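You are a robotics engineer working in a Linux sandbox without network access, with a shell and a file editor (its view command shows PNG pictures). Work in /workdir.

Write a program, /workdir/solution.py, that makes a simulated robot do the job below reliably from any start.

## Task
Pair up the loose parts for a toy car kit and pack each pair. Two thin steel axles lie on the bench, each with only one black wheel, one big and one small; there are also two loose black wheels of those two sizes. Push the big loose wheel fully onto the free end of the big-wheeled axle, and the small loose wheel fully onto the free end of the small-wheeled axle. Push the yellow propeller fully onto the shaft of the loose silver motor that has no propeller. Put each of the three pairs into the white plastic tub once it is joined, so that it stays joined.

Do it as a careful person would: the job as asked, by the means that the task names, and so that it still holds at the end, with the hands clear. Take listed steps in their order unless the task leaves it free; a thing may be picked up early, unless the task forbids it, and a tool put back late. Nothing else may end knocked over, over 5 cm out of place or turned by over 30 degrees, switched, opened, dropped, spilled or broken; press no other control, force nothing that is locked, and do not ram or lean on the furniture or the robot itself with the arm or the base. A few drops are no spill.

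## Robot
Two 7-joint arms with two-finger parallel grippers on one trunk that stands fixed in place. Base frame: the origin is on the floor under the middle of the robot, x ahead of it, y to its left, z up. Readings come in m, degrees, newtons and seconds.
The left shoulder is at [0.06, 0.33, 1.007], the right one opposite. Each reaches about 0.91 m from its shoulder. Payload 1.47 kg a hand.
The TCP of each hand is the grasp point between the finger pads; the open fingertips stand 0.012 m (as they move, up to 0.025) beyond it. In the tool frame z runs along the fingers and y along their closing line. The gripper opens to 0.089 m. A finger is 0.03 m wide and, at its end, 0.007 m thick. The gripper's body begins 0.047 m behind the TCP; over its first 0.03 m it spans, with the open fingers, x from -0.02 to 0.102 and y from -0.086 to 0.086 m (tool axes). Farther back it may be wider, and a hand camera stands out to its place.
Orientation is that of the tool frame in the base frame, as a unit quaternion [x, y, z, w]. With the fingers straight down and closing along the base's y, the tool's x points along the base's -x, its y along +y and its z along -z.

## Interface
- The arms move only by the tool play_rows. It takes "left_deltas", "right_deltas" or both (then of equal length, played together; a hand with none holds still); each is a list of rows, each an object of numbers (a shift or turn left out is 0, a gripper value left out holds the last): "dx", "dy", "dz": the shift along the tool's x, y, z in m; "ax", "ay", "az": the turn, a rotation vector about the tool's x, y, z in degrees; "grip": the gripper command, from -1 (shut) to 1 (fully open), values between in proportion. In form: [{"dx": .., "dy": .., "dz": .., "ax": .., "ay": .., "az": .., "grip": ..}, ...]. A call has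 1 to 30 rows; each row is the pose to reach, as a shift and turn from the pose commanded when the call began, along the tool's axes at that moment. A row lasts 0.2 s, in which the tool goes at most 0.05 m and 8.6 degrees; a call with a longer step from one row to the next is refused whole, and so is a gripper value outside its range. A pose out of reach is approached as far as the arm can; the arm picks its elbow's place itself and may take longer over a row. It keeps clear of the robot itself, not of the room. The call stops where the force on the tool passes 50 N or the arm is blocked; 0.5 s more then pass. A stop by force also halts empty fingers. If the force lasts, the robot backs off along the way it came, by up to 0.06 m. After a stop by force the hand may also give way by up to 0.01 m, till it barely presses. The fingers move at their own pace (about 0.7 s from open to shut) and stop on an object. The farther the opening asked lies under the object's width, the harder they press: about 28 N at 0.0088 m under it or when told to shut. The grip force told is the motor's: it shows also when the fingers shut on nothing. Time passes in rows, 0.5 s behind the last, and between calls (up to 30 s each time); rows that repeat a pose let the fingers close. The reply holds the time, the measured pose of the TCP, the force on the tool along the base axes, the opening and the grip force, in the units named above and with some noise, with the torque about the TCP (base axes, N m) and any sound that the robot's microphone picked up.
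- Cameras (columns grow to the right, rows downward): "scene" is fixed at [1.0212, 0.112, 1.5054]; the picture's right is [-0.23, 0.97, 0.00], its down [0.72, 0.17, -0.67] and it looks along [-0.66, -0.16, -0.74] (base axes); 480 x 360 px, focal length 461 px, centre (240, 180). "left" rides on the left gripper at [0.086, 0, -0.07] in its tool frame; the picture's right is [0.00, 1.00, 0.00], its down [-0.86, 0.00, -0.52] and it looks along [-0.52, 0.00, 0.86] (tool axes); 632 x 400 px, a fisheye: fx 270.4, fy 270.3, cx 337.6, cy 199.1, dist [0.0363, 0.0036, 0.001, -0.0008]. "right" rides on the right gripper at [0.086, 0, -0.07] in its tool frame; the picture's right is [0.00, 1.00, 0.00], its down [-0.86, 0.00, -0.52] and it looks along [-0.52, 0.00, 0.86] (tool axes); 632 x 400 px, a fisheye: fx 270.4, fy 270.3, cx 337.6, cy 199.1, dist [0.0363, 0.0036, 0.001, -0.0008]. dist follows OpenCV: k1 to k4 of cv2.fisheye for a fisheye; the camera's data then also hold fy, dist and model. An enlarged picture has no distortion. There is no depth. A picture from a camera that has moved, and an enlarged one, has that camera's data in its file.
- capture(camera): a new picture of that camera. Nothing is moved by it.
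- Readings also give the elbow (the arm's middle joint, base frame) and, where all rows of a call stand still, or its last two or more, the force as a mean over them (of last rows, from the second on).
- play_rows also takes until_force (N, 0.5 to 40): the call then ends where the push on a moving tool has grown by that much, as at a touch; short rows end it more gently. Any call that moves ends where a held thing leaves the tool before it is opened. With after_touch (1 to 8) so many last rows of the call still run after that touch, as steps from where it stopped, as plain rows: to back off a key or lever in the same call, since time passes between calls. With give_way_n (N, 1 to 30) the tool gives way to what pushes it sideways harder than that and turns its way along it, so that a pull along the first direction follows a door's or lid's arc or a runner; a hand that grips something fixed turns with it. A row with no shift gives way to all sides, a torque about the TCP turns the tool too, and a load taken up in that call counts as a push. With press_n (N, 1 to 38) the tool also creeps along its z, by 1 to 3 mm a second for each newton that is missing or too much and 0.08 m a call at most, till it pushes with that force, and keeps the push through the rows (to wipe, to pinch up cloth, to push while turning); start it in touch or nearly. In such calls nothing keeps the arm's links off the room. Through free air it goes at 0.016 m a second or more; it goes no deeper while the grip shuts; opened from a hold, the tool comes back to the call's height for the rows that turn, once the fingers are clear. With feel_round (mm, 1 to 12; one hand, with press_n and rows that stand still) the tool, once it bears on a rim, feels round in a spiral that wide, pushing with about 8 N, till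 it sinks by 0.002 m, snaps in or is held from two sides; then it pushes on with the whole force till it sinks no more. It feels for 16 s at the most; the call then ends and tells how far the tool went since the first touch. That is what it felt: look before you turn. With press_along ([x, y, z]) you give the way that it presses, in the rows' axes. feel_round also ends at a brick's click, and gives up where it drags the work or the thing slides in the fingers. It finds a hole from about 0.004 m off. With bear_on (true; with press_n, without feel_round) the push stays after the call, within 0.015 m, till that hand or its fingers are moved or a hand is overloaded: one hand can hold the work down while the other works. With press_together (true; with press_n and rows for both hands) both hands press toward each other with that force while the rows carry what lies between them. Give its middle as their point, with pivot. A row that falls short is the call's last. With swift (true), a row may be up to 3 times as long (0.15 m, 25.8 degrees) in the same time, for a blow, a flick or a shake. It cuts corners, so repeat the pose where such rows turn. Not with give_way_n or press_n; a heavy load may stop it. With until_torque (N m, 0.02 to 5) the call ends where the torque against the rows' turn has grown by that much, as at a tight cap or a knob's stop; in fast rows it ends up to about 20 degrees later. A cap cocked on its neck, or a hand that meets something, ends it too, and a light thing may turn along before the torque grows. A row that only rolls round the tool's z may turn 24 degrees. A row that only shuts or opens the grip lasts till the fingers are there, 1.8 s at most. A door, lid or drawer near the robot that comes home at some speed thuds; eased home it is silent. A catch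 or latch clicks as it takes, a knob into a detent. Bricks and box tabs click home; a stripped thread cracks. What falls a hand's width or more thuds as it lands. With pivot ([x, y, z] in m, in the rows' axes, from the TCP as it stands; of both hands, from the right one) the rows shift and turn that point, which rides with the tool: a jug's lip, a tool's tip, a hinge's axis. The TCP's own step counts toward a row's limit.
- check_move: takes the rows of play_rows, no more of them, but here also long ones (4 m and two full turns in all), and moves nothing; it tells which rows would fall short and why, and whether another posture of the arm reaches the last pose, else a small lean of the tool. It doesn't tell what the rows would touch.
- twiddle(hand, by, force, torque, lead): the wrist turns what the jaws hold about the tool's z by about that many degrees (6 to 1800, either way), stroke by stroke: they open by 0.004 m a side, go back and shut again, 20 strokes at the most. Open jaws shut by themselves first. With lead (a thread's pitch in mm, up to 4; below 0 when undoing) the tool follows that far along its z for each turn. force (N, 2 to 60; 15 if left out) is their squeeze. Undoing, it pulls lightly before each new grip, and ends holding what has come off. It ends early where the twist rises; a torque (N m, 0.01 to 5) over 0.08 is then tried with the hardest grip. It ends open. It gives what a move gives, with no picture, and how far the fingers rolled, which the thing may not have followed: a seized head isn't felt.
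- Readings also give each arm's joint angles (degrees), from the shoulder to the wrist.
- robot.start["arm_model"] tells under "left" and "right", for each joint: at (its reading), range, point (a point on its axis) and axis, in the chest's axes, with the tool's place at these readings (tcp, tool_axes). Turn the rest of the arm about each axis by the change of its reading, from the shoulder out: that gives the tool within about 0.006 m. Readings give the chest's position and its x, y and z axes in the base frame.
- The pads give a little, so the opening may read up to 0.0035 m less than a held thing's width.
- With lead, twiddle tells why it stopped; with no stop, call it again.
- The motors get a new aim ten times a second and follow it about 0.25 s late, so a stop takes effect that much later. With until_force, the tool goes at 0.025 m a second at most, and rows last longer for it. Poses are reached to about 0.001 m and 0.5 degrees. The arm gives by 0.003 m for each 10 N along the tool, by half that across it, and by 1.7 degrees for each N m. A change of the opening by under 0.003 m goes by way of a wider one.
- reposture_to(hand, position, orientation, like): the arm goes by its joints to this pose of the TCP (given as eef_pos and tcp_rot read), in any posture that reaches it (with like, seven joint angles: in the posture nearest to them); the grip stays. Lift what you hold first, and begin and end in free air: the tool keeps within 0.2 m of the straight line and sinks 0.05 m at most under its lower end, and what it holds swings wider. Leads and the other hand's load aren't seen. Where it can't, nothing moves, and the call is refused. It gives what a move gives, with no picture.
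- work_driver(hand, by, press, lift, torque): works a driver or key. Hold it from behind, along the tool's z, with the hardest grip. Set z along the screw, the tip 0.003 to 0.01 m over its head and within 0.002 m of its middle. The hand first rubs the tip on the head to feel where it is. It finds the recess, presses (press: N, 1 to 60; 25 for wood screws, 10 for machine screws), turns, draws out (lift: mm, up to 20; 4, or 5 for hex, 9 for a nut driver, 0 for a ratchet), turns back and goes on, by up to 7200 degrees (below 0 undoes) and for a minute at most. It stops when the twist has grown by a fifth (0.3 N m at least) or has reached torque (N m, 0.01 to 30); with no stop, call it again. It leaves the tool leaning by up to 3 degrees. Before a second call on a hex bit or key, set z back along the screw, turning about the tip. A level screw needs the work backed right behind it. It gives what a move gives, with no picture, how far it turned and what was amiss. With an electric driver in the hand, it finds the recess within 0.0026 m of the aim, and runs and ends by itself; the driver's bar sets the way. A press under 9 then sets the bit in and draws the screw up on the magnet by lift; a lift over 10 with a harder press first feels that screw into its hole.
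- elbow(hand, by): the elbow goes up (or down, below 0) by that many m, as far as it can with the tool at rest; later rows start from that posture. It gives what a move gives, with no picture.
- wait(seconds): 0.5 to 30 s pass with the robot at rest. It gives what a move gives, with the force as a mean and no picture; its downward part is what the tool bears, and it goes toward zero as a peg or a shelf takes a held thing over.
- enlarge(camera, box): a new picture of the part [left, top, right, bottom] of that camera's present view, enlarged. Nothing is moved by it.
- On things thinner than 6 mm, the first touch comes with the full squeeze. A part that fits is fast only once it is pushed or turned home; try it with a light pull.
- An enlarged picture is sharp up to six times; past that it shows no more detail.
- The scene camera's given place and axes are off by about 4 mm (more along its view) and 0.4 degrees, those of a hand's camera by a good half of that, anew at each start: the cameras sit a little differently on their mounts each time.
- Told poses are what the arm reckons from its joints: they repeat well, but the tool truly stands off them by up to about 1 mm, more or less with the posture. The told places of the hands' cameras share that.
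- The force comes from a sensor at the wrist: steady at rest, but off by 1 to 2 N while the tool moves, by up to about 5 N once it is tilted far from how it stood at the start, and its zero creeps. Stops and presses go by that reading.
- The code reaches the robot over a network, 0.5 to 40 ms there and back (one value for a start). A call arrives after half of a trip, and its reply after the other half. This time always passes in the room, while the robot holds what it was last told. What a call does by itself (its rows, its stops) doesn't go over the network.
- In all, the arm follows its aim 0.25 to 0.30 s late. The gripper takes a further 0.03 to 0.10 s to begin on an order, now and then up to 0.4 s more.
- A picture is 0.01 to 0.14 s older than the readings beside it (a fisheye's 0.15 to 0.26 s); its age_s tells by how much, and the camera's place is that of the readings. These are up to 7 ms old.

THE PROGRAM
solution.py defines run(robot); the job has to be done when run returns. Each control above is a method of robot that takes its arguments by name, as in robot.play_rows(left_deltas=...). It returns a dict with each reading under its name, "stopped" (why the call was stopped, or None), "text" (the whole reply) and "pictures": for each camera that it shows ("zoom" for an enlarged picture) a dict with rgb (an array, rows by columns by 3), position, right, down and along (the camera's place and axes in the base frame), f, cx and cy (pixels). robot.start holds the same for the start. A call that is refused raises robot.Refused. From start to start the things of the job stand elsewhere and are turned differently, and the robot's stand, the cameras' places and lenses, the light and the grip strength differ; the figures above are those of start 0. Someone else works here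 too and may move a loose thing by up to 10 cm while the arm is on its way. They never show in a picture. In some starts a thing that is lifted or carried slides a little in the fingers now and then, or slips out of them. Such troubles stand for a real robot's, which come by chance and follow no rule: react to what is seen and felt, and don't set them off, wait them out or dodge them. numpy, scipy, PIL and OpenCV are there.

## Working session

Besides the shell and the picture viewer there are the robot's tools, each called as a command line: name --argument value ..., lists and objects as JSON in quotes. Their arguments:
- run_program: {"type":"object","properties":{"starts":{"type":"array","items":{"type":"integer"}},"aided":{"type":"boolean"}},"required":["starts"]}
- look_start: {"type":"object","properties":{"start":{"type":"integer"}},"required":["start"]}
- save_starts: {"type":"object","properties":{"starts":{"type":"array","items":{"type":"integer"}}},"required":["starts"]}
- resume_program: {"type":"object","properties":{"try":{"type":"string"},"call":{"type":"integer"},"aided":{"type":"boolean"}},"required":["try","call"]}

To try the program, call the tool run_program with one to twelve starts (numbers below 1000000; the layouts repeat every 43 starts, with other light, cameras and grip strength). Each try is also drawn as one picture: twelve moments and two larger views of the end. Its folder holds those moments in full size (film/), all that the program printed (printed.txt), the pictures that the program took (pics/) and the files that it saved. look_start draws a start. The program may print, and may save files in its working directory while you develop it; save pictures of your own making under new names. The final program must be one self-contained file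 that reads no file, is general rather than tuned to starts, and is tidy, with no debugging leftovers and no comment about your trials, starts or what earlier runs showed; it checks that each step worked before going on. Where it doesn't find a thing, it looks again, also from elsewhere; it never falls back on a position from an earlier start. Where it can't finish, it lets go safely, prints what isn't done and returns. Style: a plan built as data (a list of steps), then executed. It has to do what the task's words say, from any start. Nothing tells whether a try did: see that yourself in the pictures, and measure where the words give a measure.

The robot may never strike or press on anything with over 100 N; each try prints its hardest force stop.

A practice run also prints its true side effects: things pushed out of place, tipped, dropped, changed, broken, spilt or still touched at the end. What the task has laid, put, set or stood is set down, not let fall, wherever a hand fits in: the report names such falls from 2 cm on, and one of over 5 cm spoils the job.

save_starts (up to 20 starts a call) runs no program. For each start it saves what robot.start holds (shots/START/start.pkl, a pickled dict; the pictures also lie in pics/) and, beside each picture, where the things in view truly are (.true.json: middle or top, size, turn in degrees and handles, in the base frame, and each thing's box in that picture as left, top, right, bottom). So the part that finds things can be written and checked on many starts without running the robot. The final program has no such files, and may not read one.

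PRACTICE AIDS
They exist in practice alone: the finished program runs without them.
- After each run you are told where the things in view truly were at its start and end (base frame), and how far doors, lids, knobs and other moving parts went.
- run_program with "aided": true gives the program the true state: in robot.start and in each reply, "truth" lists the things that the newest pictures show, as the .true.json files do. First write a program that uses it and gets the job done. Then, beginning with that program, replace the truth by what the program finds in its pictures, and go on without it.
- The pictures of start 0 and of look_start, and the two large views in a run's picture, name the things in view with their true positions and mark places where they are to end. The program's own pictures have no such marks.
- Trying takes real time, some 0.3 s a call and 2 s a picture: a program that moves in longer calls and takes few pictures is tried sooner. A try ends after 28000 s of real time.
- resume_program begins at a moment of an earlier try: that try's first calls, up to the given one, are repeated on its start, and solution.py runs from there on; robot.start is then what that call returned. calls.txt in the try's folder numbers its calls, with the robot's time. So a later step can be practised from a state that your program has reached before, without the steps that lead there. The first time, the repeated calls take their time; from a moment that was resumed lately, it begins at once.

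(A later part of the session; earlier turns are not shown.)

```bash
cd /workdir && cat dev.py; cat src/h2_pack.py src/i_job.py src/f_bench.py
```

```text
import glob,pickle,time,sys
for f in sorted(glob.glob('/workdir/src/[a-y]*.py')): exec(compile(open(f).read(),f,'exec'))
np.set_printoptions(precision=2,suppress=True,linewidth=170)
def draw(view,items,blockers=(),crop=None,size=None,gamma=0.7):
    im=((view.rgb[...,::-1]/255.)**gamma*255).astype('u1').copy(); allp=[]
    for shape,pose in items:
        allp.append(view.project(outline(shape,pose,view,blockers)[0]))
    p=np.vstack(allp+[np.zeros((0,2))])
    if crop and len(p):
        c=(p.min(0)+p.max(0))/2; h=(p.max(0)-p.min(0)).max()/2*crop; lo=c-h; s=size/(2*h)
    else: lo=np.zeros(2); s=(size or im.shape[1])/im.shape[1]
    size=size or im.shape[1]
    im=cv2.warpAffine(im,np.array([[s,0,(.5-lo[0])*s-.5],[0,s,(.5-lo[1])*s-.5]]),(size,size),flags=cv2.INTER_CUBIC)
    for q in p: cv2.circle(im,tuple((((q-lo)*s-.5)*16).astype(int).tolist()),8,(0,255,0),-1,cv2.LINE_AA,4)
    return im
def sheet(ims,cols,name='tmp/m.png'):
    ims=list(ims)+[ims[0]*0]*(-len(ims)%cols)
    cv2.imwrite(name,np.vstack([np.hstack(ims[i:i+cols]) for i in range(0,len(ims),cols)]))
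def toolpose(r,h):
    p=shift(1000*np.array(r[h+'_eef_pos'])); p[:3,:3]=Rotation.from_quat(r[h+'_tcp_rot']).as_matrix(); return p
SH={s.name:s for s in PARTS+(TUB,)}
def load(run,n):
    f=glob.glob(f'/workdir/runs/{run}/d{n:03d}_*.pkl')[0]; d=pickle.load(open(f,'rb'))
    d['views']=[View(cv2.imdecode(v[0],1),*v[1:]) for v in d['views']]
    d['bl']=[(fingers(w),p) for w,p in d['tools'].values()]
    d['items']=[(SH[n],p) for n,p in d.get('items',[])]
    return d
import json
def pic(run,n):
    f=[x for x in glob.glob(f'/workdir/runs/{run}/pics/{n:03d}_*.json') if 'scene' not in x][0]
    j=json.load(open(f)); j['rgb']=cv2.imread(f[:-5]+'.png')[...,::-1]
    return View.of(j,np.eye(4))
# ------------------------------------------------------------------- packing

BERTHS = (18, -20, 0)   # wished-for places across the tub; the motor lies over the two axles
LET_GO = 4.0            # how far the fingers open in the tub; much wider, they would wedge between two wheels


class Packer:
    """Lays the joined pairs into the tub."""

    def __init__(self, hands):
        self.hands, self.arms, self.eyes, self.bench = hands, hands.arms, hands.eyes, hands.bench
        self.contents = {}   # poses in the tub's frame

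    def relief(self):
        tub = self.bench.places[TUB]
        relief = np.full(GRID.shape[:2], self.bench.height + TUB_HEIGHT, np.float32)
        relief[footprint(apply(tub, TUB_RIM[1]))] = self.bench.height + TUB_HEIGHT / 2
        relief[footprint(apply(tub, TUB_FLOOR))] = self.bench.height + TUB_FLOOR[0, 2]
        relief = cv2.dilate(relief, disc(6))
        for shape, pose in self.contents.items():
            stamp(relief, shape, tub @ pose)
        return relief

    def berth(self, hand):
        """The tool's pose that brings the load deepest into the tub, and how much deeper the hand could go."""
        load, relief = self.hands.loads[hand], self.relief()
        widened = cv2.dilate(relief, disc(6))
        middle, bulk = apply(load.pose, load.shape.middle), self.hands.bulk(hand)
        open_hand = hand_points(round(load.grasp.width + LET_GO))
        along = [apply(pose, shape.middle)[0] for shape, pose in self.contents.items()]
        wish = np.array([np.mean(along or 0), BERTHS[len(along)]])
        options = []
        for sense, lean in itertools.product((1, -1), (0, 5, -5, 10, -10)):
            centred = frame(np.zeros(3), -Z, sense * Y) @ turn(lean * X) @ shift(-middle)
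            for spot in itertools.product(range(-16, 17, 2), range(-22, 23, 2)):
                tool = self.bench.places[TUB] @ shift((*spot, 0)) @ centred
                lowest = lift_needed(widened, apply(tool, open_hand))
                lift = max(lowest, lift_needed(relief, apply(tool, bulk)))
                cost = lift + 0.2 * np.abs(spot - wish).sum() + 0.2 * abs(lean) - tool[0, 0]
                options.append((cost, shift(lift * Z) @ tool, lift - lowest))
        barred = []
        for _, tool, spare in sorted(options, key=lambda option: option[0]):
            if not any(near(tool, other, 25, 3) for other in barred):
                if self.arms.reaches(hand, tool, self.above(tool)):
                    return tool, spare
                barred.append(tool)
        raise Trouble("the tub is out of reach")

    def above(self, tool):
        return at_height(tool, self.bench.height + TUB_HEIGHT + 68)

    def locate(self, shape, view, blockers):
        """Find a wheel pair near where it was laid, as it may have rolled; returns whether it shows whole."""
        tub = self.bench.places[TUB]
        laid, fits = tub @ self.contents[shape], []
        for rolled, yaw in itertools.product((0, 20, -20), (0, 10, -10)):
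            expected = shift(rolled * tub[:3, 1]) @ turned(laid, yaw * Z, apply(laid, shape.middle))
            guess = shift(best_shift(shape, expected, view, 18, blockers)) @ expected
            fits.append(fit(shape, guess, [view], expected, np.eye(4), (10, 10, 3, 10, 10, 10), blockers))
            if fits[-1][1][0] > 0.6:
                break
        pose, support = max(fits, key=lambda result: result[1][0])
        self.debug.append((shape, pose, support, laid, len(fits)))
        if support[0] > 0.5:
            self.contents[shape] = inverse(tub) @ pose
        return support[0] > 0.5

    def yellow_area(self, view):
        """How many square millimetres of yellow show through the tub's opening."""
        opening = footprint(apply(self.bench.places[TUB], TUB_RIM[1]))
        _, green, blue = sample(view.tones, view.project(GRID + (self.bench.height + TUB_HEIGHT) * Z))[opening].T
        return np.sum(green - blue > np.median(green - blue) + 0.4) * CELL ** 2

    def survey(self, hand):
        """Look into the tub; returns the pairs that show there. Of the motor, grey on grey, the propeller tells."""
        bench, found = self.bench, []
        held = [self.hands.held(hand)] if hand in self.hands.loads else []
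        if not (bench.examine_tub(hand, bench.places.pop(TUB), held)
                or bench.seek_tub(hand, bench.flatten(self.eyes.wide(hand)), held)):
            raise Trouble("the tub is no longer where it was")
        tub, blockers = bench.places[TUB], self.eyes.blockers() + held
        view = self.eyes.close(hand, apply(tub, 20 * Z), 140) if self.contents else None
        self.debug = [view]
        for shape in self.contents:
            if self.yellow_area(view) > 60 if shape.kind == "motor" else self.locate(shape, view, blockers):
                found.append(shape)
                blockers.append((shape, tub @ self.contents[shape]))
        return found

    def lay_in(self, hand):
        """Lower the load into its berth. After an early touch look again; at last, anywhere well inside will do."""
        self.contents.pop(self.hands.loads[hand].shape, None)
        for last_try in (False, False, True):
            self.hands.carry(hand, self.above(self.berth(hand)[0]))
            self.survey(hand)
            tool, spare = self.berth(hand)
            self.hands.carry(hand, self.above(tool))
            early = self.arms.glide(hand, shift(16 * Z) @ tool, pace=4, touch=3)
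            if not early:
                self.arms.glide(hand, shift(-min(spare, 8) * Z) @ tool, pace=1.2, touch=2.5)
            self.hands.check_hold(hand)
            shape, pose = self.hands.held(hand)
            laid = inverse(self.bench.places[TUB]) @ pose
            if not early or last_try and apply(laid, shape.middle)[2] < TUB_HEIGHT - 12:
                self.hands.release(hand, LET_GO)
                self.contents[shape] = laid
                self.debug = tool, self.arms.pose(hand), laid, spare
                self.arms.glide(hand, self.above(tool), pace=8)
                return
        raise Trouble("the hand met something on the way into the tub")

    def note_fall(self, hand):
        """Whether the hand has lost its load over the tub, so that it is to be looked for in there."""
        if not (self.hands.lost(hand) and TUB in self.bench.places):
            return False
        shape, pose = self.hands.held(hand)
        fallen = shape.set_on(inverse(self.bench.places[TUB]) @ pose, TUB_FLOOR[0, 2])
        inside = (np.abs(apply(fallen, shape.middle)) < TUB_RIM[0].max(axis=0) + 15).all()
        if inside:
            print(f"The {shape.name} slipped out of the fingers over the tub.")
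            self.contents[shape] = fallen
            self.hands.note_losses()
        return inside

    def check(self, hand, shape):
        """See that the pair lies in the tub in one piece, from one side or else from the other."""
        if self.arms.heard("pop"):
            raise Trouble(f"the {shape.name} has come apart")
        for bearing in (0, 195):
            side = level(SIDE[hand] * bearing)
            over = frame(apply(self.bench.places[TUB], 165 * Z) - 60 * side, -Z, side)
            self.hands.go_empty(hand, self.hands.drawn_in(hand, over))
            if shape in self.survey(hand):
                return
        raise Trouble(f"the {shape.name} does not show in the tub")


# ------------------------------------------------------------------- the job

# Where a hand looks from: ahead, out to its own side, and the camera's bearing from the fingers.
STATIONS = ((500, 170, 195), (500, 310, 195), (440, 190, 195), (440, 330, 195))
LOOKOUTS = ((540, 170, 195), (540, 200, 0), (620, 100, 195), (560, 380, 195), (430, 120, 300),
            (480, 40, 240), (640, 280, 330), (500, 480, 270), (600, 20, 20))
LOOK_HEIGHT = 260.0
WORKPLACES = np.outer(range(520, 661, 10), X)   # where both arms reach well
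ATTEMPTS = 12


class Job:
    """The steps of the plan. The holder has the shaft and packs; the other hand pushes."""

    def __init__(self, robot):
        self.arms = Arms(robot)
        self.eyes = Eyes(self.arms)
        self.bench = Bench(self.eyes, min(self.arms.pose(hand)[2, 3] for hand in HANDS) - LOOK_HEIGHT)
        self.hands = Hands(self.arms, self.eyes, self.bench)
        self.packer = Packer(self.hands)
        self.holder = "right"
        self.middle = WORKPLACES.mean(axis=0)   # of the work

    def lookout(self, hand, place):
        ahead, out, bearing = place
        point = (ahead, SIDE[hand] * out, self.bench.height + LOOK_HEIGHT)
        return self.hands.drawn_in(hand, frame(point, -Z, level(SIDE[hand] * bearing)))

    def gauge_bench(self, hand):
        """Find the bench's height: roughly from pictures taken side by side, then by touch."""
        views = []
        for place in STATIONS:
            self.arms.swing(hand, self.lookout(hand, place))
            self.arms.call("wait", seconds=0.6)
            views.append(self.eyes.wide(hand))
            if len(views) > 1 and self.bench.gauge(*views[-2:]):
                self.hands.touch_bench(hand)
                return
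        raise Impasse("the bench cannot be made out")

    def shares(self, pair):
        """What each hand has to take, in order."""
        places = self.bench.places
        if pair.whole in places and not (pair.hub in places and pair.shaft in places):
            return [(self.holder, pair.whole)]
        return [(OTHER[self.holder], pair.hub), (self.holder, pair.shaft)]

    def missing(self, pair):
        return [s.name for s in (TUB, *dict(self.shares(pair)).values()) if s not in self.bench.places]

    def find(self, pair):
        """Look over the bench, from one lookout after another, till the tub and the pair's parts are known."""
        for place in LOOKOUTS:
            if not self.missing(pair) and len(self.eyes.mount_error) == len(HANDS):
                break
            for hand in HANDS:
                lookout = self.lookout(hand, place)
                if hand not in self.eyes.mount_error:
                    self.hands.go_empty(hand, lookout, 52)
                    self.eyes.calibrate(hand)
                self.hands.go_empty(hand, lookout)
                self.bench.scan(hand)
                self.hands.park(hand)
        if self.missing(pair):
            raise Impasse("not found: " + ", ".join(self.missing(pair)))
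        self.holder = "left" if self.bench.places[TUB][1, 3] > 0 else "right"
        self.middle = self.bench.roomiest(WORKPLACES)

    def bring_near(self, pair):
        """Lay anew whatever the hand that needs it cannot take as it lies."""
        for taker, shape in self.shares(pair):
            choose, pose = self.hands.grasp_chooser(shape), self.bench.places[shape]
            purpose, easy = ("turning", 160) if hole_up(shape, pose) else ("joining", 16)
            if choose(taker, pose, purpose, dearest=300):
                continue
            giver = next((hand for dearest in (24, 60, 300, np.inf) for hand in (taker, OTHER[taker])
                          if choose(hand, pose, "moving", dearest)), None)
            if giver is None:
                raise Impasse(f"the {shape.name} is out of reach")
            self.hands.take(giver, shape, "moving")
            self.hands.set_down(giver, self.middle, lambda new: choose(taker, new, purpose, dearest=easy))
            self.hands.park(giver)

    def turn_hole_down(self, pair):
        """A part is taken from above, so its hole has to face the bench."""
        for hand, shape in self.shares(pair):
            if hole_up(shape, self.bench.places[shape]):
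                self.hands.take(hand, shape, "turning")
                self.hands.tip_over(hand, self.middle + SIDE[hand] * 170 * Y)
                self.hands.park(hand)
                self.find(pair)
                if hole_up(shape, self.bench.places[shape]):
                    raise Trouble(f"the {shape.name} still lies with its hole up")
                self.bring_near(pair)

    def pick_up(self, pair):
        for hand, shape in self.shares(pair):
            self.hands.take(hand, shape, "joining")
            if hand != self.holder:
                aside = self.middle + (-10, SIDE[hand] * 390, self.bench.height + 70)
                self.hands.carry(hand, frame(aside, -Z, X))

    def join(self, pair):
        if self.hands.loads[self.holder].shape is not pair.whole:
            joiner = Joiner(self.hands, pair, self.holder)
            joiner.meet(self.middle)
            joiner.join()
            joiner.inspect()
            self.hands.park(joiner.pusher)

    def pack(self, pair):
        try:
            self.packer.lay_in(self.holder)
        except Trouble:
            if not self.packer.note_fall(self.holder):
                raise
        self.packer.check(self.holder, pair.whole)
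        self.hands.park(self.holder)

    def clear_away(self):
        """Put down what is still held, move the hands aside and forget where things lay."""
        self.arms.sounds.clear()
        self.hands.note_losses()
        for hand in 2 * (OTHER[self.holder], self.holder):
            with contextlib.suppress(Trouble):
                self.hands.let_go(hand, self.middle + (hand != self.holder) * SIDE[hand] * 330 * Y)
                self.hands.park(hand)
        self.bench.places.clear()


@dataclass
class Stage:
    goal: str
    steps: tuple
    subject: object       # what the steps are done with
    vital: bool = False   # for all later stages


PAIR_STEPS = (Job.find, Job.bring_near, Job.turn_hole_down, Job.pick_up, Job.join, Job.pack)
PLAN = [
    Stage("gauge the bench", (Job.gauge_bench,), "left", vital=True),
    *(Stage(f"join and pack the {pair.whole.name}", PAIR_STEPS, pair) for pair in PAIRS),
]


def carry_out(job, stage):
    """Do a stage's steps, from the first again after a trouble; returns whether they got done."""
    for _ in range(ATTEMPTS):
        try:
            for step in stage.steps:
                step(job, stage.subject)
            return True
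        except Exception as trouble:   # foreseen or not, the hands have to let go safely
            print(f"{stage.goal}: {trouble}")
            job.clear_away()
            if isinstance(trouble, Impasse):
                break
    return False


def run(robot):
    job, left_to_do = Job(robot), list(PLAN)
    for stage in PLAN:
        if carry_out(job, stage):
            left_to_do.remove(stage)
        elif stage.vital:
            break
    for stage in left_to_do:
        print(f"NOT DONE: {stage.goal}")
    if not left_to_do:
        print("All three pairs are joined and lie in the tub.")


# --------------------------------------------------------- a map of the bench


def cells_of(points):
    cells = np.rint((points[..., :2] - GRID[0, 0, :2]) / CELL).astype(int)
    cells = np.clip(cells, 0, np.array(GRID.shape[:2]) - 1)
    return cells[..., 0], cells[..., 1]


def footprint(points):
    return paint([points], GRID[0, 0], GRID.shape[:2]) > 0.3


def room_in(mask):
    return CELL * cv2.distanceTransform(mask.astype(np.uint8), cv2.DIST_L2, 5)


def stamp(relief, shape, pose):
    """Raise a map of heights to the shape's upper side."""
    for solid in shape.solids:
        solid = solid.placed(pose)
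        inside, roofs = footprint(solid.points), solid.planes[solid.planes[:, 2] > 0.2]
        tops = -(GRID[inside] @ roofs[:, :3].T + roofs[:, 3]) / roofs[:, 2]
        relief[inside] = np.maximum(relief[inside], tops.min(axis=1))


def lift_needed(relief, points):
    """How far the points have to rise to be clear of the relief."""
    return float((relief[cells_of(points)] - points[..., 2]).max())


class Bench:
    """What the cameras have shown: the bench's height, its bare wood and where things lie."""

    def __init__(self, eyes, height):
        self.eyes = eyes
        self.height = height   # a guess till it is gauged
        self.bare = np.zeros(GRID.shape[:2], bool)
        self.places = {}
        self.likeness = {}
        self.tub_heading = X   # its two ends look alike

    def flatten(self, view):
        return TopView(view, self.height, self.eyes.blockers())

    def known(self):
        return list(self.places.items())

    def note_bare(self, top):
        covered = (top.covered > 0) & ~top.hidden_by(self.known(), self.height)
        self.bare[top.seen] = ~covered[top.seen]

    def gauge(self, first, second):
        """Take the rough height and the bare wood from two views; returns whether they show the bench."""
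        height = bench_height(first, second)
        if height is not None:
            self.height = height
            for view in (first, second):
                self.note_bare(self.flatten(view))
        return height is not None

    def examine(self, hand, point):
        """Look closely at what lies there. Of two things that pass for one part, the more like it counts."""
        top = self.flatten(self.eyes.close(hand, point, 180))
        sighting = top.recognise(point, PARTS, self.known())
        if sighting:
            shape, pose, likeness = sighting
            if shape not in self.places or likeness > self.likeness.get(shape, 1):
                self.places[shape], self.likeness[shape] = pose, likeness
        return top

    def confirm(self, hand, shape):
        """Look again at a part that was seen before; returns its pose."""
        self.note_bare(self.examine(hand, self.places.pop(shape)[:3, 3]))
        if shape not in self.places:
            raise Trouble(f"the {shape.name} is no longer where it was")
        return self.places[shape]

    def examine_tub(self, hand, guess, blockers=()):
        """Fit the tub near the guess; returns whether it is there."""
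        view = self.eyes.close(hand, apply(guess, TUB_HEIGHT * Z), 200)
        pose, support = fit_tub(view, at_height(guess, self.height), [*self.eyes.blockers(), *blockers])
        self.debug = view, pose, support
        if support[0] < 0.48:
            return False
        self.tub_heading = pose[:3, 0] if pose[:3, 0] @ self.tub_heading > 0 else -pose[:3, 0]
        self.places[TUB] = frame(pose[:3, 3], Z, self.tub_heading)
        return True

    def seek_tub(self, hand, top, blockers=()):
        clearness, guess = top.rim()
        return clearness > 0.045 and self.examine_tub(hand, guess, blockers)

    def scan(self, hand):
        """Take in everything that this camera shows and that is not known yet."""
        top = self.flatten(self.eyes.wide(hand))
        if TUB not in self.places:
            self.seek_tub(hand, top)
        for spot, _ in top.blobs(self.known()):
            if not top.hidden_by(self.known(), self.height)[cells_of(spot)]:
                self.examine(hand, spot)
        self.note_bare(top)

    def relief(self, margin, unknown=72, without=None):
        """Heights of what stands on the bench, widened by the margin; other things count as `unknown` high."""
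        relief = (self.height + unknown * ~self.bare).astype(np.float32)
        for shape, pose in self.places.items():
            if shape is not without:
                stamp(relief, shape, pose)
        return cv2.dilate(relief, disc(2 * margin))

    def roomiest(self, points):
        """The one of the points that is farthest from the bench's edge and from things foreign to the job."""
        return points[np.argmax(room_in(self.bare)[cells_of(points)])]

    def free_spots(self, point):
        """Spots of bare bench with room round them, the nearest to the point first."""
        room = room_in(self.relief(1) < self.height + 1)
        spots = GRID[::12, ::12][room[::12, ::12] > 65]
        return sorted(spots, key=lambda spot: np.linalg.norm((spot - point)[:2]))
```

```bash
cd /workdir && cat src/c2_find.py src/c1_fit.py src/e_eyes.py
```

```text
# ------------------------------------------------ finding things on the bench

CELL = 1.5
GRID = np.stack(np.meshgrid(np.arange(250, 1000, CELL), np.arange(-650, 650, CELL), 0.0, indexing="ij"), -1)[:, :, 0]
LEAST_LIKENESS = {"black": 0.5, "yellow": 0.45, "silver": 0.38}   # silver mirrors the wood and has fainter edges


def bench_height(first, second):
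    """The height at which two views of the bench's grain, side by side, agree; None if they do nowhere."""
    ground = GRID[::2, ::2]

    def agreement(height):
        seen = first.shows(ground + height * Z) & second.shows(ground + height * Z)
        a, b = (sample(view.tones[..., 1], view.project(ground + height * Z)) for view in (first, second))
        a, b = (np.tanh(20 * (tone - cv2.blur(tone, (9, 1))))[seen] for tone in (a, b))
        return a @ b / np.sqrt((a @ a) * (b @ b) + 1e4)

    height = max(np.arange(600, first.eye[2] - 200, 3), key=agreement)
    return float(height) if agreement(height) > 0.15 else None


def paint(outlines, corner, size):
    """A map of `size` cells from `corner` on, with the convex outlines filled in."""
    fine = np.zeros(3 * np.array(size), np.uint8)
    for points in outlines:
        corners = 16 * (3 * (points - corner)[:, 1::-1] / CELL + 1)
        cv2.fillConvexPoly(fine, cv2.convexHull(corners.astype(np.int32)), 255, shift=4)
    return cv2.resize(fine, (size[1], size[0]), interpolation=cv2.INTER_AREA).astype(np.float32) / 255


def disc(diameter):
    cells = int(diameter / CELL) | 1
    return cv2.getStructuringElement(cv2.MORPH_ELLIPSE, (cells, cells))


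def shows_socket(view, pose):
    """Whether a propeller's hub shows its shaded socket where this pose has the smooth nose."""
    face = np.vstack([circle(radius, -4.8) for radius in (1.5, 2.5, 3.5)])
    dark, bright = np.percentile(sample(view.tones[..., 0], view.project(apply(pose, face))[None]), (15, 85))
    return bright - dark > 0.45


def fit_tub(view, guess, blockers):
    """Fit the tub's rim as guessed, or else crosswise with a corner in common, which looks half right."""
    fits = []
    crosswise = [guess @ shift((x, y, 0)) @ turn(90 * Z) for x in (15, -15) for y in (15, -15)]
    for expected in (guess, *crosswise):
        start = shift(best_shift(TUB, expected, view, 6, blockers)) @ expected
        fits.append(fit(TUB, start, [view], expected, np.eye(4), (5, 5, 0.3, 0.1, 0.1, 5), blockers))
        if fits[-1][1][0] > 0.68:
            break
    return max(fits, key=lambda result: result[1][0])


class TopView:
    """A picture laid flat on the bench, where things stand out by their hue from the wood."""

    def __init__(self, view, height, blockers):
        self.view, self.height, self.blockers = view, height, blockers
        self.tones, self.seen = self.layer(height)
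        hue = -np.diff(self.tones, axis=2)
        shown = hue[self.seen]
        wood = np.median(shown[shown[:, 0] >= np.percentile(shown[:, 0], 65)], axis=0)
        bare = (self.seen & (np.linalg.norm(hue - wood, axis=2) < 0.18)).astype(np.float32)
        nearby = blur(self.tones * bare[..., None], 12) / np.maximum(blur(bare, 12), 1e-3)[..., None]
        self.tones -= nearby
        self.unlike = np.linalg.norm(np.diff(self.tones, axis=2), axis=2)
        self.unlike[blur(bare, 12) < 0.05] = 0.3
        self.unlike[~self.seen] = 0
        self.covered = cv2.morphologyEx((self.unlike > 0.13).astype(np.uint8), cv2.MORPH_OPEN, disc(8))

    def layer(self, height):
        """The tones on a level plane, and where it is seen well."""
        points = GRID + height * Z
        seen = self.view.shows(points) & (unit(self.view.eye - points)[..., 2] > 0.65)
        return sample(self.view.tones, self.view.project(points)), seen & ~self.hidden_by(self.blockers, height)

    def shadows(self, shape, pose, height):
        rays = [apply(pose, solid.points) - self.view.eye for solid in shape.solids]
        return [self.view.eye + ray * (height - self.view.eye[2]) / np.minimum(ray[:, 2:], -1) for ray in rays]

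    def hidden_by(self, things, height, margin=7):
        """Where the things, each a (shape, pose), hide a level plane."""
        outlines = [shadow for shape, pose in things for shadow in self.shadows(shape, pose, height)]
        return cv2.dilate(paint(outlines, GRID[0, 0], GRID.shape[:2]), disc(2 * margin)) > 0

    def rim(self):
        """Where a bright ring of the tub's size shows best: how clearly, and the tub's pose there."""
        tones, seen = self.layer(self.height + TUB_HEIGHT)
        ridges = np.clip(tones[..., 2] - blur(tones[..., 2], 4), -0.1, 0.15) * seen
        matches = []
        for yaw in range(0, 180, 4):
            outer, inner = (paint([apply(turn(yaw * Z), rim)], -55 * CELL * (X + Y), (111, 111)) for rim in TUB_RIM)
            ring = blur(outer - inner, 1)
            _, score, _, (column, row) = cv2.minMaxLoc(cv2.filter2D(ridges, -1, ring / ring.sum()))
            matches.append((score, shift(GRID[row, column] + self.height * Z) @ turn(yaw * Z)))
        return max(matches, key=lambda match: match[0])

    def blobs(self, known):
        """Patches of about a part's size, wholly in view and besides the known things, as (middle, cells)."""
        fresh = cv2.morphologyEx(self.covered * ~self.hidden_by(known, self.height, 3), cv2.MORPH_OPEN, disc(8))
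        count, labels, stats, centres = cv2.connectedComponentsWithStats(fresh)
        cut_off = np.unique(labels[cv2.erode(self.seen.astype(np.uint8), disc(6)) == 0])
        return [(GRID[0, 0] + [*CELL * centres[k, ::-1], self.height], labels == k) for k in range(1, count)
                if k not in cut_off and 150 < stats[k, cv2.CC_STAT_AREA] * CELL ** 2 < 6000]

    def match(self, shape, spot, cover, hidden):
        """The shape's best way to lie near the spot: the area it explains, how cleanly, and its pose."""
        best, play = (0, 0, None), 16
        ray = spot - self.view.eye
        for tilt, roll, period in shape.rests:
            for yaw in np.arange(0, period, 3):
                pose = shape.set_on(turn(yaw * Z) @ turn(tilt * Y) @ turn(roll * Z), self.height)
                pose[:3, 3] = self.view.eye + ray * (pose[2, 3] - self.view.eye[2]) / ray[2]
                outlines = self.shadows(shape, pose, self.height)
                cells = ((np.vstack(outlines) - GRID[0, 0])[:, :2] / CELL).astype(int)
                low, high = cells.min(axis=0) - 5, cells.max(axis=0) + 7
                if (low < play).any() or (high + play > cover.shape).any():
                    continue
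                model = blur(paint(outlines, GRID[tuple(low)], high - low), 0.7)
                window = cover[low[0] - play:high[0] + play, low[1] - play:high[1] + play]
                _, overlap, _, (column, row) = cv2.minMaxLoc(cv2.matchTemplate(window, model, cv2.TM_CCORR))
                area = (model ** 2).sum()
                explained = 2.5 * overlap - area
                if explained > best[0]:
                    moved = np.array([row, column]) - play
                    under = tuple(map(slice, low + moved, high + moved))
                    misfit = np.where(hidden[under], 0.8 * model, cover[under] - model)
                    misfit = (misfit[cv2.dilate(model, disc(14)) > 0.2] ** 2).sum()
                    best = (explained, 1 - misfit / area, shift([*CELL * moved, 0]) @ pose)
        return best

    def recognise(self, point, shapes, known):
        """Which of the shapes lies near that point, its pose and how like it looks; None if none does."""
        closeness = np.maximum(35 - np.linalg.norm(GRID - point * (X + Y), axis=2), 0)
        blobs = [blob for blob in self.blobs(known) if closeness[blob[1]].any()]
        if not blobs:
            return None
        spot, cells = max(blobs, key=lambda blob: closeness[blob[1]].sum())
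        _, green, blue = self.tones[cells].T
        share = {"yellow": np.mean(green - blue > 0.35), "black": np.mean(green < -0.1),
                 "silver": np.mean((green - blue < 0.1) & (blue > 0))}
        cover = np.clip(1.15 * self.unlike / np.percentile(self.unlike[cells], 25) - 0.15, 0, 1)
        hidden = self.hidden_by(known, self.height, 3)
        cover = np.where(hidden, 0.35, blur(cover, 0.7)).astype(np.float32)
        matches = [(*self.match(shape, spot, cover, hidden), shape) for shape in shapes if share[shape.colour] > 0.15]
        self.debug = matches, share, None
        matches = [match for match in matches if match[1] > 0.7]
        if not matches:
            return None
        _, clean, guess, shape = max(matches, key=lambda match: match[0])
        pose, support = fit(shape, guess, [self.view], guess, np.eye(4), (3, 3, 1, 2, 2, 4), self.blockers + known)
        self.debug = matches, share, support
        if shape.kind == "propeller" and shows_socket(self.view, pose):
            pose = pose @ turn(180 * X)
        likeness = clean * support[0]
        return (shape, pose, likeness) if likeness > LEAST_LIKENESS[shape.colour] else None


# ------------------------------------------------- fitting shapes to pictures


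def blur(image, sigma):
    return cv2.GaussianBlur(image, (0, 0), sigma)


def sample(image, pixels):
    return cv2.remap(image, (pixels - 0.5).astype(np.float32), None, cv2.INTER_LINEAR,
                     borderMode=cv2.BORDER_REPLICATE)


class View:
    """A picture with its camera."""

    def __init__(self, rgb, pose, focal, centre, fisheye=None):
        self.pose, self.fisheye = pose, fisheye
        self.debug = self.rgb = rgb
        self.focal, self.centre = np.array(focal, float), np.array(centre, float)
        self.size = np.array(rgb.shape[1::-1])
        self.eye = pose[:3, 3]
        self.tones = blur(np.log(rgb.astype(np.float32) + 20), 0.9)

    @classmethod
    def of(cls, picture, correction):
        pose = frame(1000 * np.array(picture["position"]), picture["along"], picture["right"])
        return cls(picture["rgb"], correction @ pose, (picture["f"], picture.get("fy", picture["f"])),
                   (picture["cx"], picture["cy"]),
                   picture["dist"] if picture.get("model") == "fisheye" else None)

    def project(self, points):
        p = (np.asarray(points, float) - self.eye) @ self.pose[:3, :3]
        if self.fisheye is None:
            return self.centre + self.focal * p[..., :2] / np.maximum(p[..., 2:], 1)
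        angle = np.arctan2(np.linalg.norm(p[..., :2], axis=-1), p[..., 2])
        bent = angle * np.polyval([*self.fisheye[::-1], 1], angle ** 2)
        return self.centre + self.focal * unit(p[..., :2]) * bent[..., None]

    def shows(self, points):
        pixels = self.project(points)
        ahead = unit(points - self.eye) @ self.pose[:3, 2] > 0.5
        return ahead & ((pixels > 4) & (pixels < self.size - 4)).all(axis=-1)

    def scale(self, point):
        """Pixels to the millimetre at that place."""
        return self.focal[0] / np.linalg.norm(point - self.eye)


def outline(shape, pose, view, blockers=()):
    """Points on the shape's visible edges, with their normals in the picture and weights."""
    loops = [(crease, 1.0) for crease in shape.creases]
    for solid in shape.solids:
        if solid.weight:
            pixels = view.project(apply(pose, solid.points)).astype(np.float32)
            loops.append((solid.points[cv2.convexHull(pixels, returnPoints=False).ravel()], solid.weight))
    rows = []
    for loop, weight in loops:
        loop = np.vstack([loop, loop[:1]])
        sides = np.diff(view.project(apply(pose, loop)), axis=0)
        run = np.r_[0, np.cumsum(np.linalg.norm(sides, axis=1))]
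        at = np.arange(0.5, run[-1], max(4.0, run[-1] / 400))
        along = unit(sides)[np.searchsorted(run, at) - 1]
        points = np.stack([np.interp(at, run, column) for column in loop.T], axis=1)
        rows.append(np.c_[points, along[:, 1], -along[:, 0], np.full(len(at), weight)])
    rows = np.vstack(rows)
    points = apply(pose, rows[:, :3])
    seen = view.shows(points)
    for body, place, margin in [(shape, pose, -0.15), *((b, p, 1.0) for b, p in blockers)]:
        eye, local = apply(inverse(place), view.eye), apply(inverse(place), points)
        for solid in body.solids:
            seen[seen] = ~solid.hides(eye, local[seen], margin)
    return points[seen], rows[seen, 3:5], rows[seen, 5]


def edge_strength(shape, view, pixels, normals, reach):
    """How edge-like the picture is, 0 to 1, at each pixel step along each normal."""
    steps = np.arange(-reach - 1, reach + 2)[None, :, None]
    tangents = normals[:, None, ::-1] * [1, -1]
    tones = np.mean([sample(view.tones, pixels[:, None] + steps * normals[:, None] + aside * tangents)
                     for aside in (-3, -1, 1, 3)], axis=0)
    change = tones[:, 2:] - tones[:, :-2]
    if shape.colour == "yellow":
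        contrast = np.maximum(change[..., 2] - change[..., 1], 0)
    elif shape.colour == "white":
        contrast = 2 * np.maximum(change.mean(axis=2), 0)
    else:
        grey = change.mean(axis=2)
        contrast = np.hypot(grey, 2 * (change[..., 0] - grey))
    return contrast / (contrast + 0.1)


def nearest_edges(strength, reach):
    """For each profile: the offset of the best edge near its middle, and its strength."""
    steps = np.arange(-reach + 1, reach)
    before, here, after = strength[:, :-2], strength[:, 1:-1], strength[:, 2:]
    peaks = np.where((here >= before) & (here > after), here, 0)
    best = np.arange(len(here)), np.argmax(peaks * np.exp(-(steps / reach) ** 2), axis=1)
    between = (after - before)[best] / np.maximum(2 * (2 * here - before - after)[best], 1e-6)
    return steps[best[1]] + np.clip(between, -0.5, 0.5), peaks[best]


def best_shift(shape, pose, view, span, blockers=()):
    """The shift across the view, of up to `span`, that lays the outline on most edges."""
    points, normals, weights = outline(shape, pose, view, blockers)
    if len(points) < 10:
        return np.zeros(3)
    scale = view.scale(pose[:3, 3])
    reach = int(span * scale) + 1
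    strength = edge_strength(shape, view, view.project(points), normals, reach) ** 2
    strength = cv2.dilate(strength, np.ones((1, 3)))
    grid = np.array([g for g in itertools.product(np.arange(-reach, reach + 1, 1.5), repeat=2)
                     if np.hypot(*g) <= reach])
    columns = np.rint(grid @ normals.T).astype(int) + reach
    score = strength[np.arange(len(points)), columns] @ weights * (1 - 0.1 * np.hypot(*grid.T) / reach)
    return view.pose[:3, :2] @ grid[np.argmax(score)] / scale


def fit(shape, pose, views, expected, axes, spread, blockers=(), slack=None, starts=None,
        reaches=(2.5, 2.5, 1.6, 1.2, 0.8, 0.6, 0.6)):
    """Refine a pose on the pictures' edges; returns it and, per view, how well it lies on them.

    `spread` tells how far the pose may stray from `expected`, along and about `axes`.
    `slack` gives each view a 3 x 3 matrix: the ways in which its camera may be misplaced.
    """
    count = len(views)
    slack = slack or [0.3 * np.eye(3)] * count
    offsets = np.zeros((count, 3)) if starts is None else np.array(starts, float)
    stiffness = np.kron(np.eye(2), axes[:3, :3].T) / np.array(spread, float)[:, None]
    support = np.zeros(count)
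    for reach_mm in reaches:
        origin = pose[:3, 3]
        prior = np.zeros((6 + 3 * count,) * 2)
        prior[:6, :6] = stiffness
        rows, misses, trust = [np.zeros((0, len(prior)))], [[]], [[]]
        for k, view in enumerate(views):
            own = slice(6 + 3 * k, 9 + 3 * k)
            prior[own, own] = np.linalg.inv(slack[k])
            moved = shift(offsets[k])
            points, normals, weights = outline(shape, moved @ pose, view, blockers)
            support[k] = 0
            if len(points) < 10:
                continue
            pixels, scale = view.project(points), view.scale(origin)
            reach = max(3, int(reach_mm * scale + 1))
            miss, strength = nearest_edges(edge_strength(shape, view, pixels, normals, reach), reach)
            slope = np.stack([((view.project(points + 0.01 * e) - pixels) * normals).sum(axis=1)
                              for e in (X, Y, Z)], axis=1) / (0.01 * scale)
            row = np.zeros((len(points), len(prior)))
            row[:, :3] = row[:, own] = slope
            row[:, 3:6] = np.radians(np.cross(points - offsets[k] - origin, slope))
            clear = np.clip((strength - 0.2) / 0.3, 0, 1)
            rows.append(row)
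            misses.append(miss / scale)
            trust.append(weights * clear)
            support[k] = np.average(clear * np.exp(-(miss / max(2.0, 0.6 * scale)) ** 2), weights=weights)
        rows, misses, trust = np.vstack(rows), np.concatenate(misses), np.concatenate(trust)
        strayed = np.r_[origin - expected[:3, 3], rotation_of(pose @ inverse(expected)), offsets.ravel()]
        step = np.zeros(len(prior))
        for tolerance in reach_mm * np.array([1.0, 0.5, 0.3, 0.3]):
            weighted = rows.T * (10 * trust / (1 + ((misses - rows @ step) / tolerance) ** 2))
            step = np.linalg.solve(weighted @ rows + prior.T @ prior, weighted @ misses - prior.T @ prior @ strayed)
        pose = shift(step[:3]) @ turned(pose, step[3:6])
        offsets += step[6:].reshape(-1, 3)
    return pose, support


# ------------------------------------------------------------------- cameras


class Eyes:
    """The two hand cameras."""

    def __init__(self, arms):
        self.arms = arms
        self.mount_error = {}
        self.lens = {hand: View.of(arms.robot.capture(camera=hand)["pictures"][hand], inverse(arms.pose(hand)))
                     for hand in HANDS}

    def view(self, hand, picture):
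        tool = self.arms.pose(hand)
        return View.of(picture, tool @ self.mount_error.get(hand, np.eye(4)) @ inverse(tool))

    def wide(self, hand):
        return self.view(hand, self.arms.robot.capture(camera=hand)["pictures"][hand])

    def close(self, hand, point, span):
        """An enlarged picture, `span` wide at the point."""
        lens, point = self.lens[hand], apply(inverse(self.arms.pose(hand)), point)
        half = int(min(span * lens.scale(point), *lens.size) / 2)
        middle = np.clip(lens.project(point).astype(int), half, lens.size - half)
        reply = self.arms.robot.enlarge(camera=hand, box=np.r_[middle - half, middle + half].tolist())
        return self.view(hand, reply["pictures"]["zoom"])

    def blockers(self):
        return [(fingers(self.arms.opening(hand)), self.arms.pose(hand)) for hand in HANDS]

    def calibrate(self, hand):
        """Find how the camera sits on its mount, by where it sees the hand's own fingers."""
        shape, tool = fingers(self.arms.opening(hand)), self.arms.pose(hand)
        view = self.close(hand, apply(tool, 5 * Z), self.arms.opening(hand) + 50)
        fits = []
        for depth in (-5, 0, 5):
            guess = shift(depth * unit(tool[:3, 3] - view.eye)) @ tool
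            guess = shift(best_shift(shape, guess, view, 8)) @ guess
            fits.append(fit(shape, guess, [view], tool, tool, (4, 4, 4, 0.1, 0.1, 0.1), slack=[0.01 * np.eye(3)]))
        seen, support = max(fits, key=lambda result: result[1][0])
        self.debug = view, shape, seen, support
        if support[0] > 0.5:
            self.mount_error[hand] = inverse(seen) @ tool
```

```bash
cd /workdir && python - <<'E'
from PIL import Image, ImageDraw
import glob
ns=[327,340,341,344,345,377,378,384,389,393,409,412,430,436,441,444,457,458,461,462,471,477,478,485]
W,H=320,240
m=Image.new('RGB',(W*6,H*4))
for i,n in enumerate(ns):
    f=glob.glob(f'runs/045_start662910/pics/{n:03d}_*.png')[0]
    im=Image.open(f).convert('RGB'); im.thumbnail((W,H)); ImageDraw.Draw(im).text((3,3),str(n),fill=(0,255,0))
    m.paste(im,(W*(i%6),H*(i//6)))
m.save('tmp/m.png')
E
```

```text
(no output)
```

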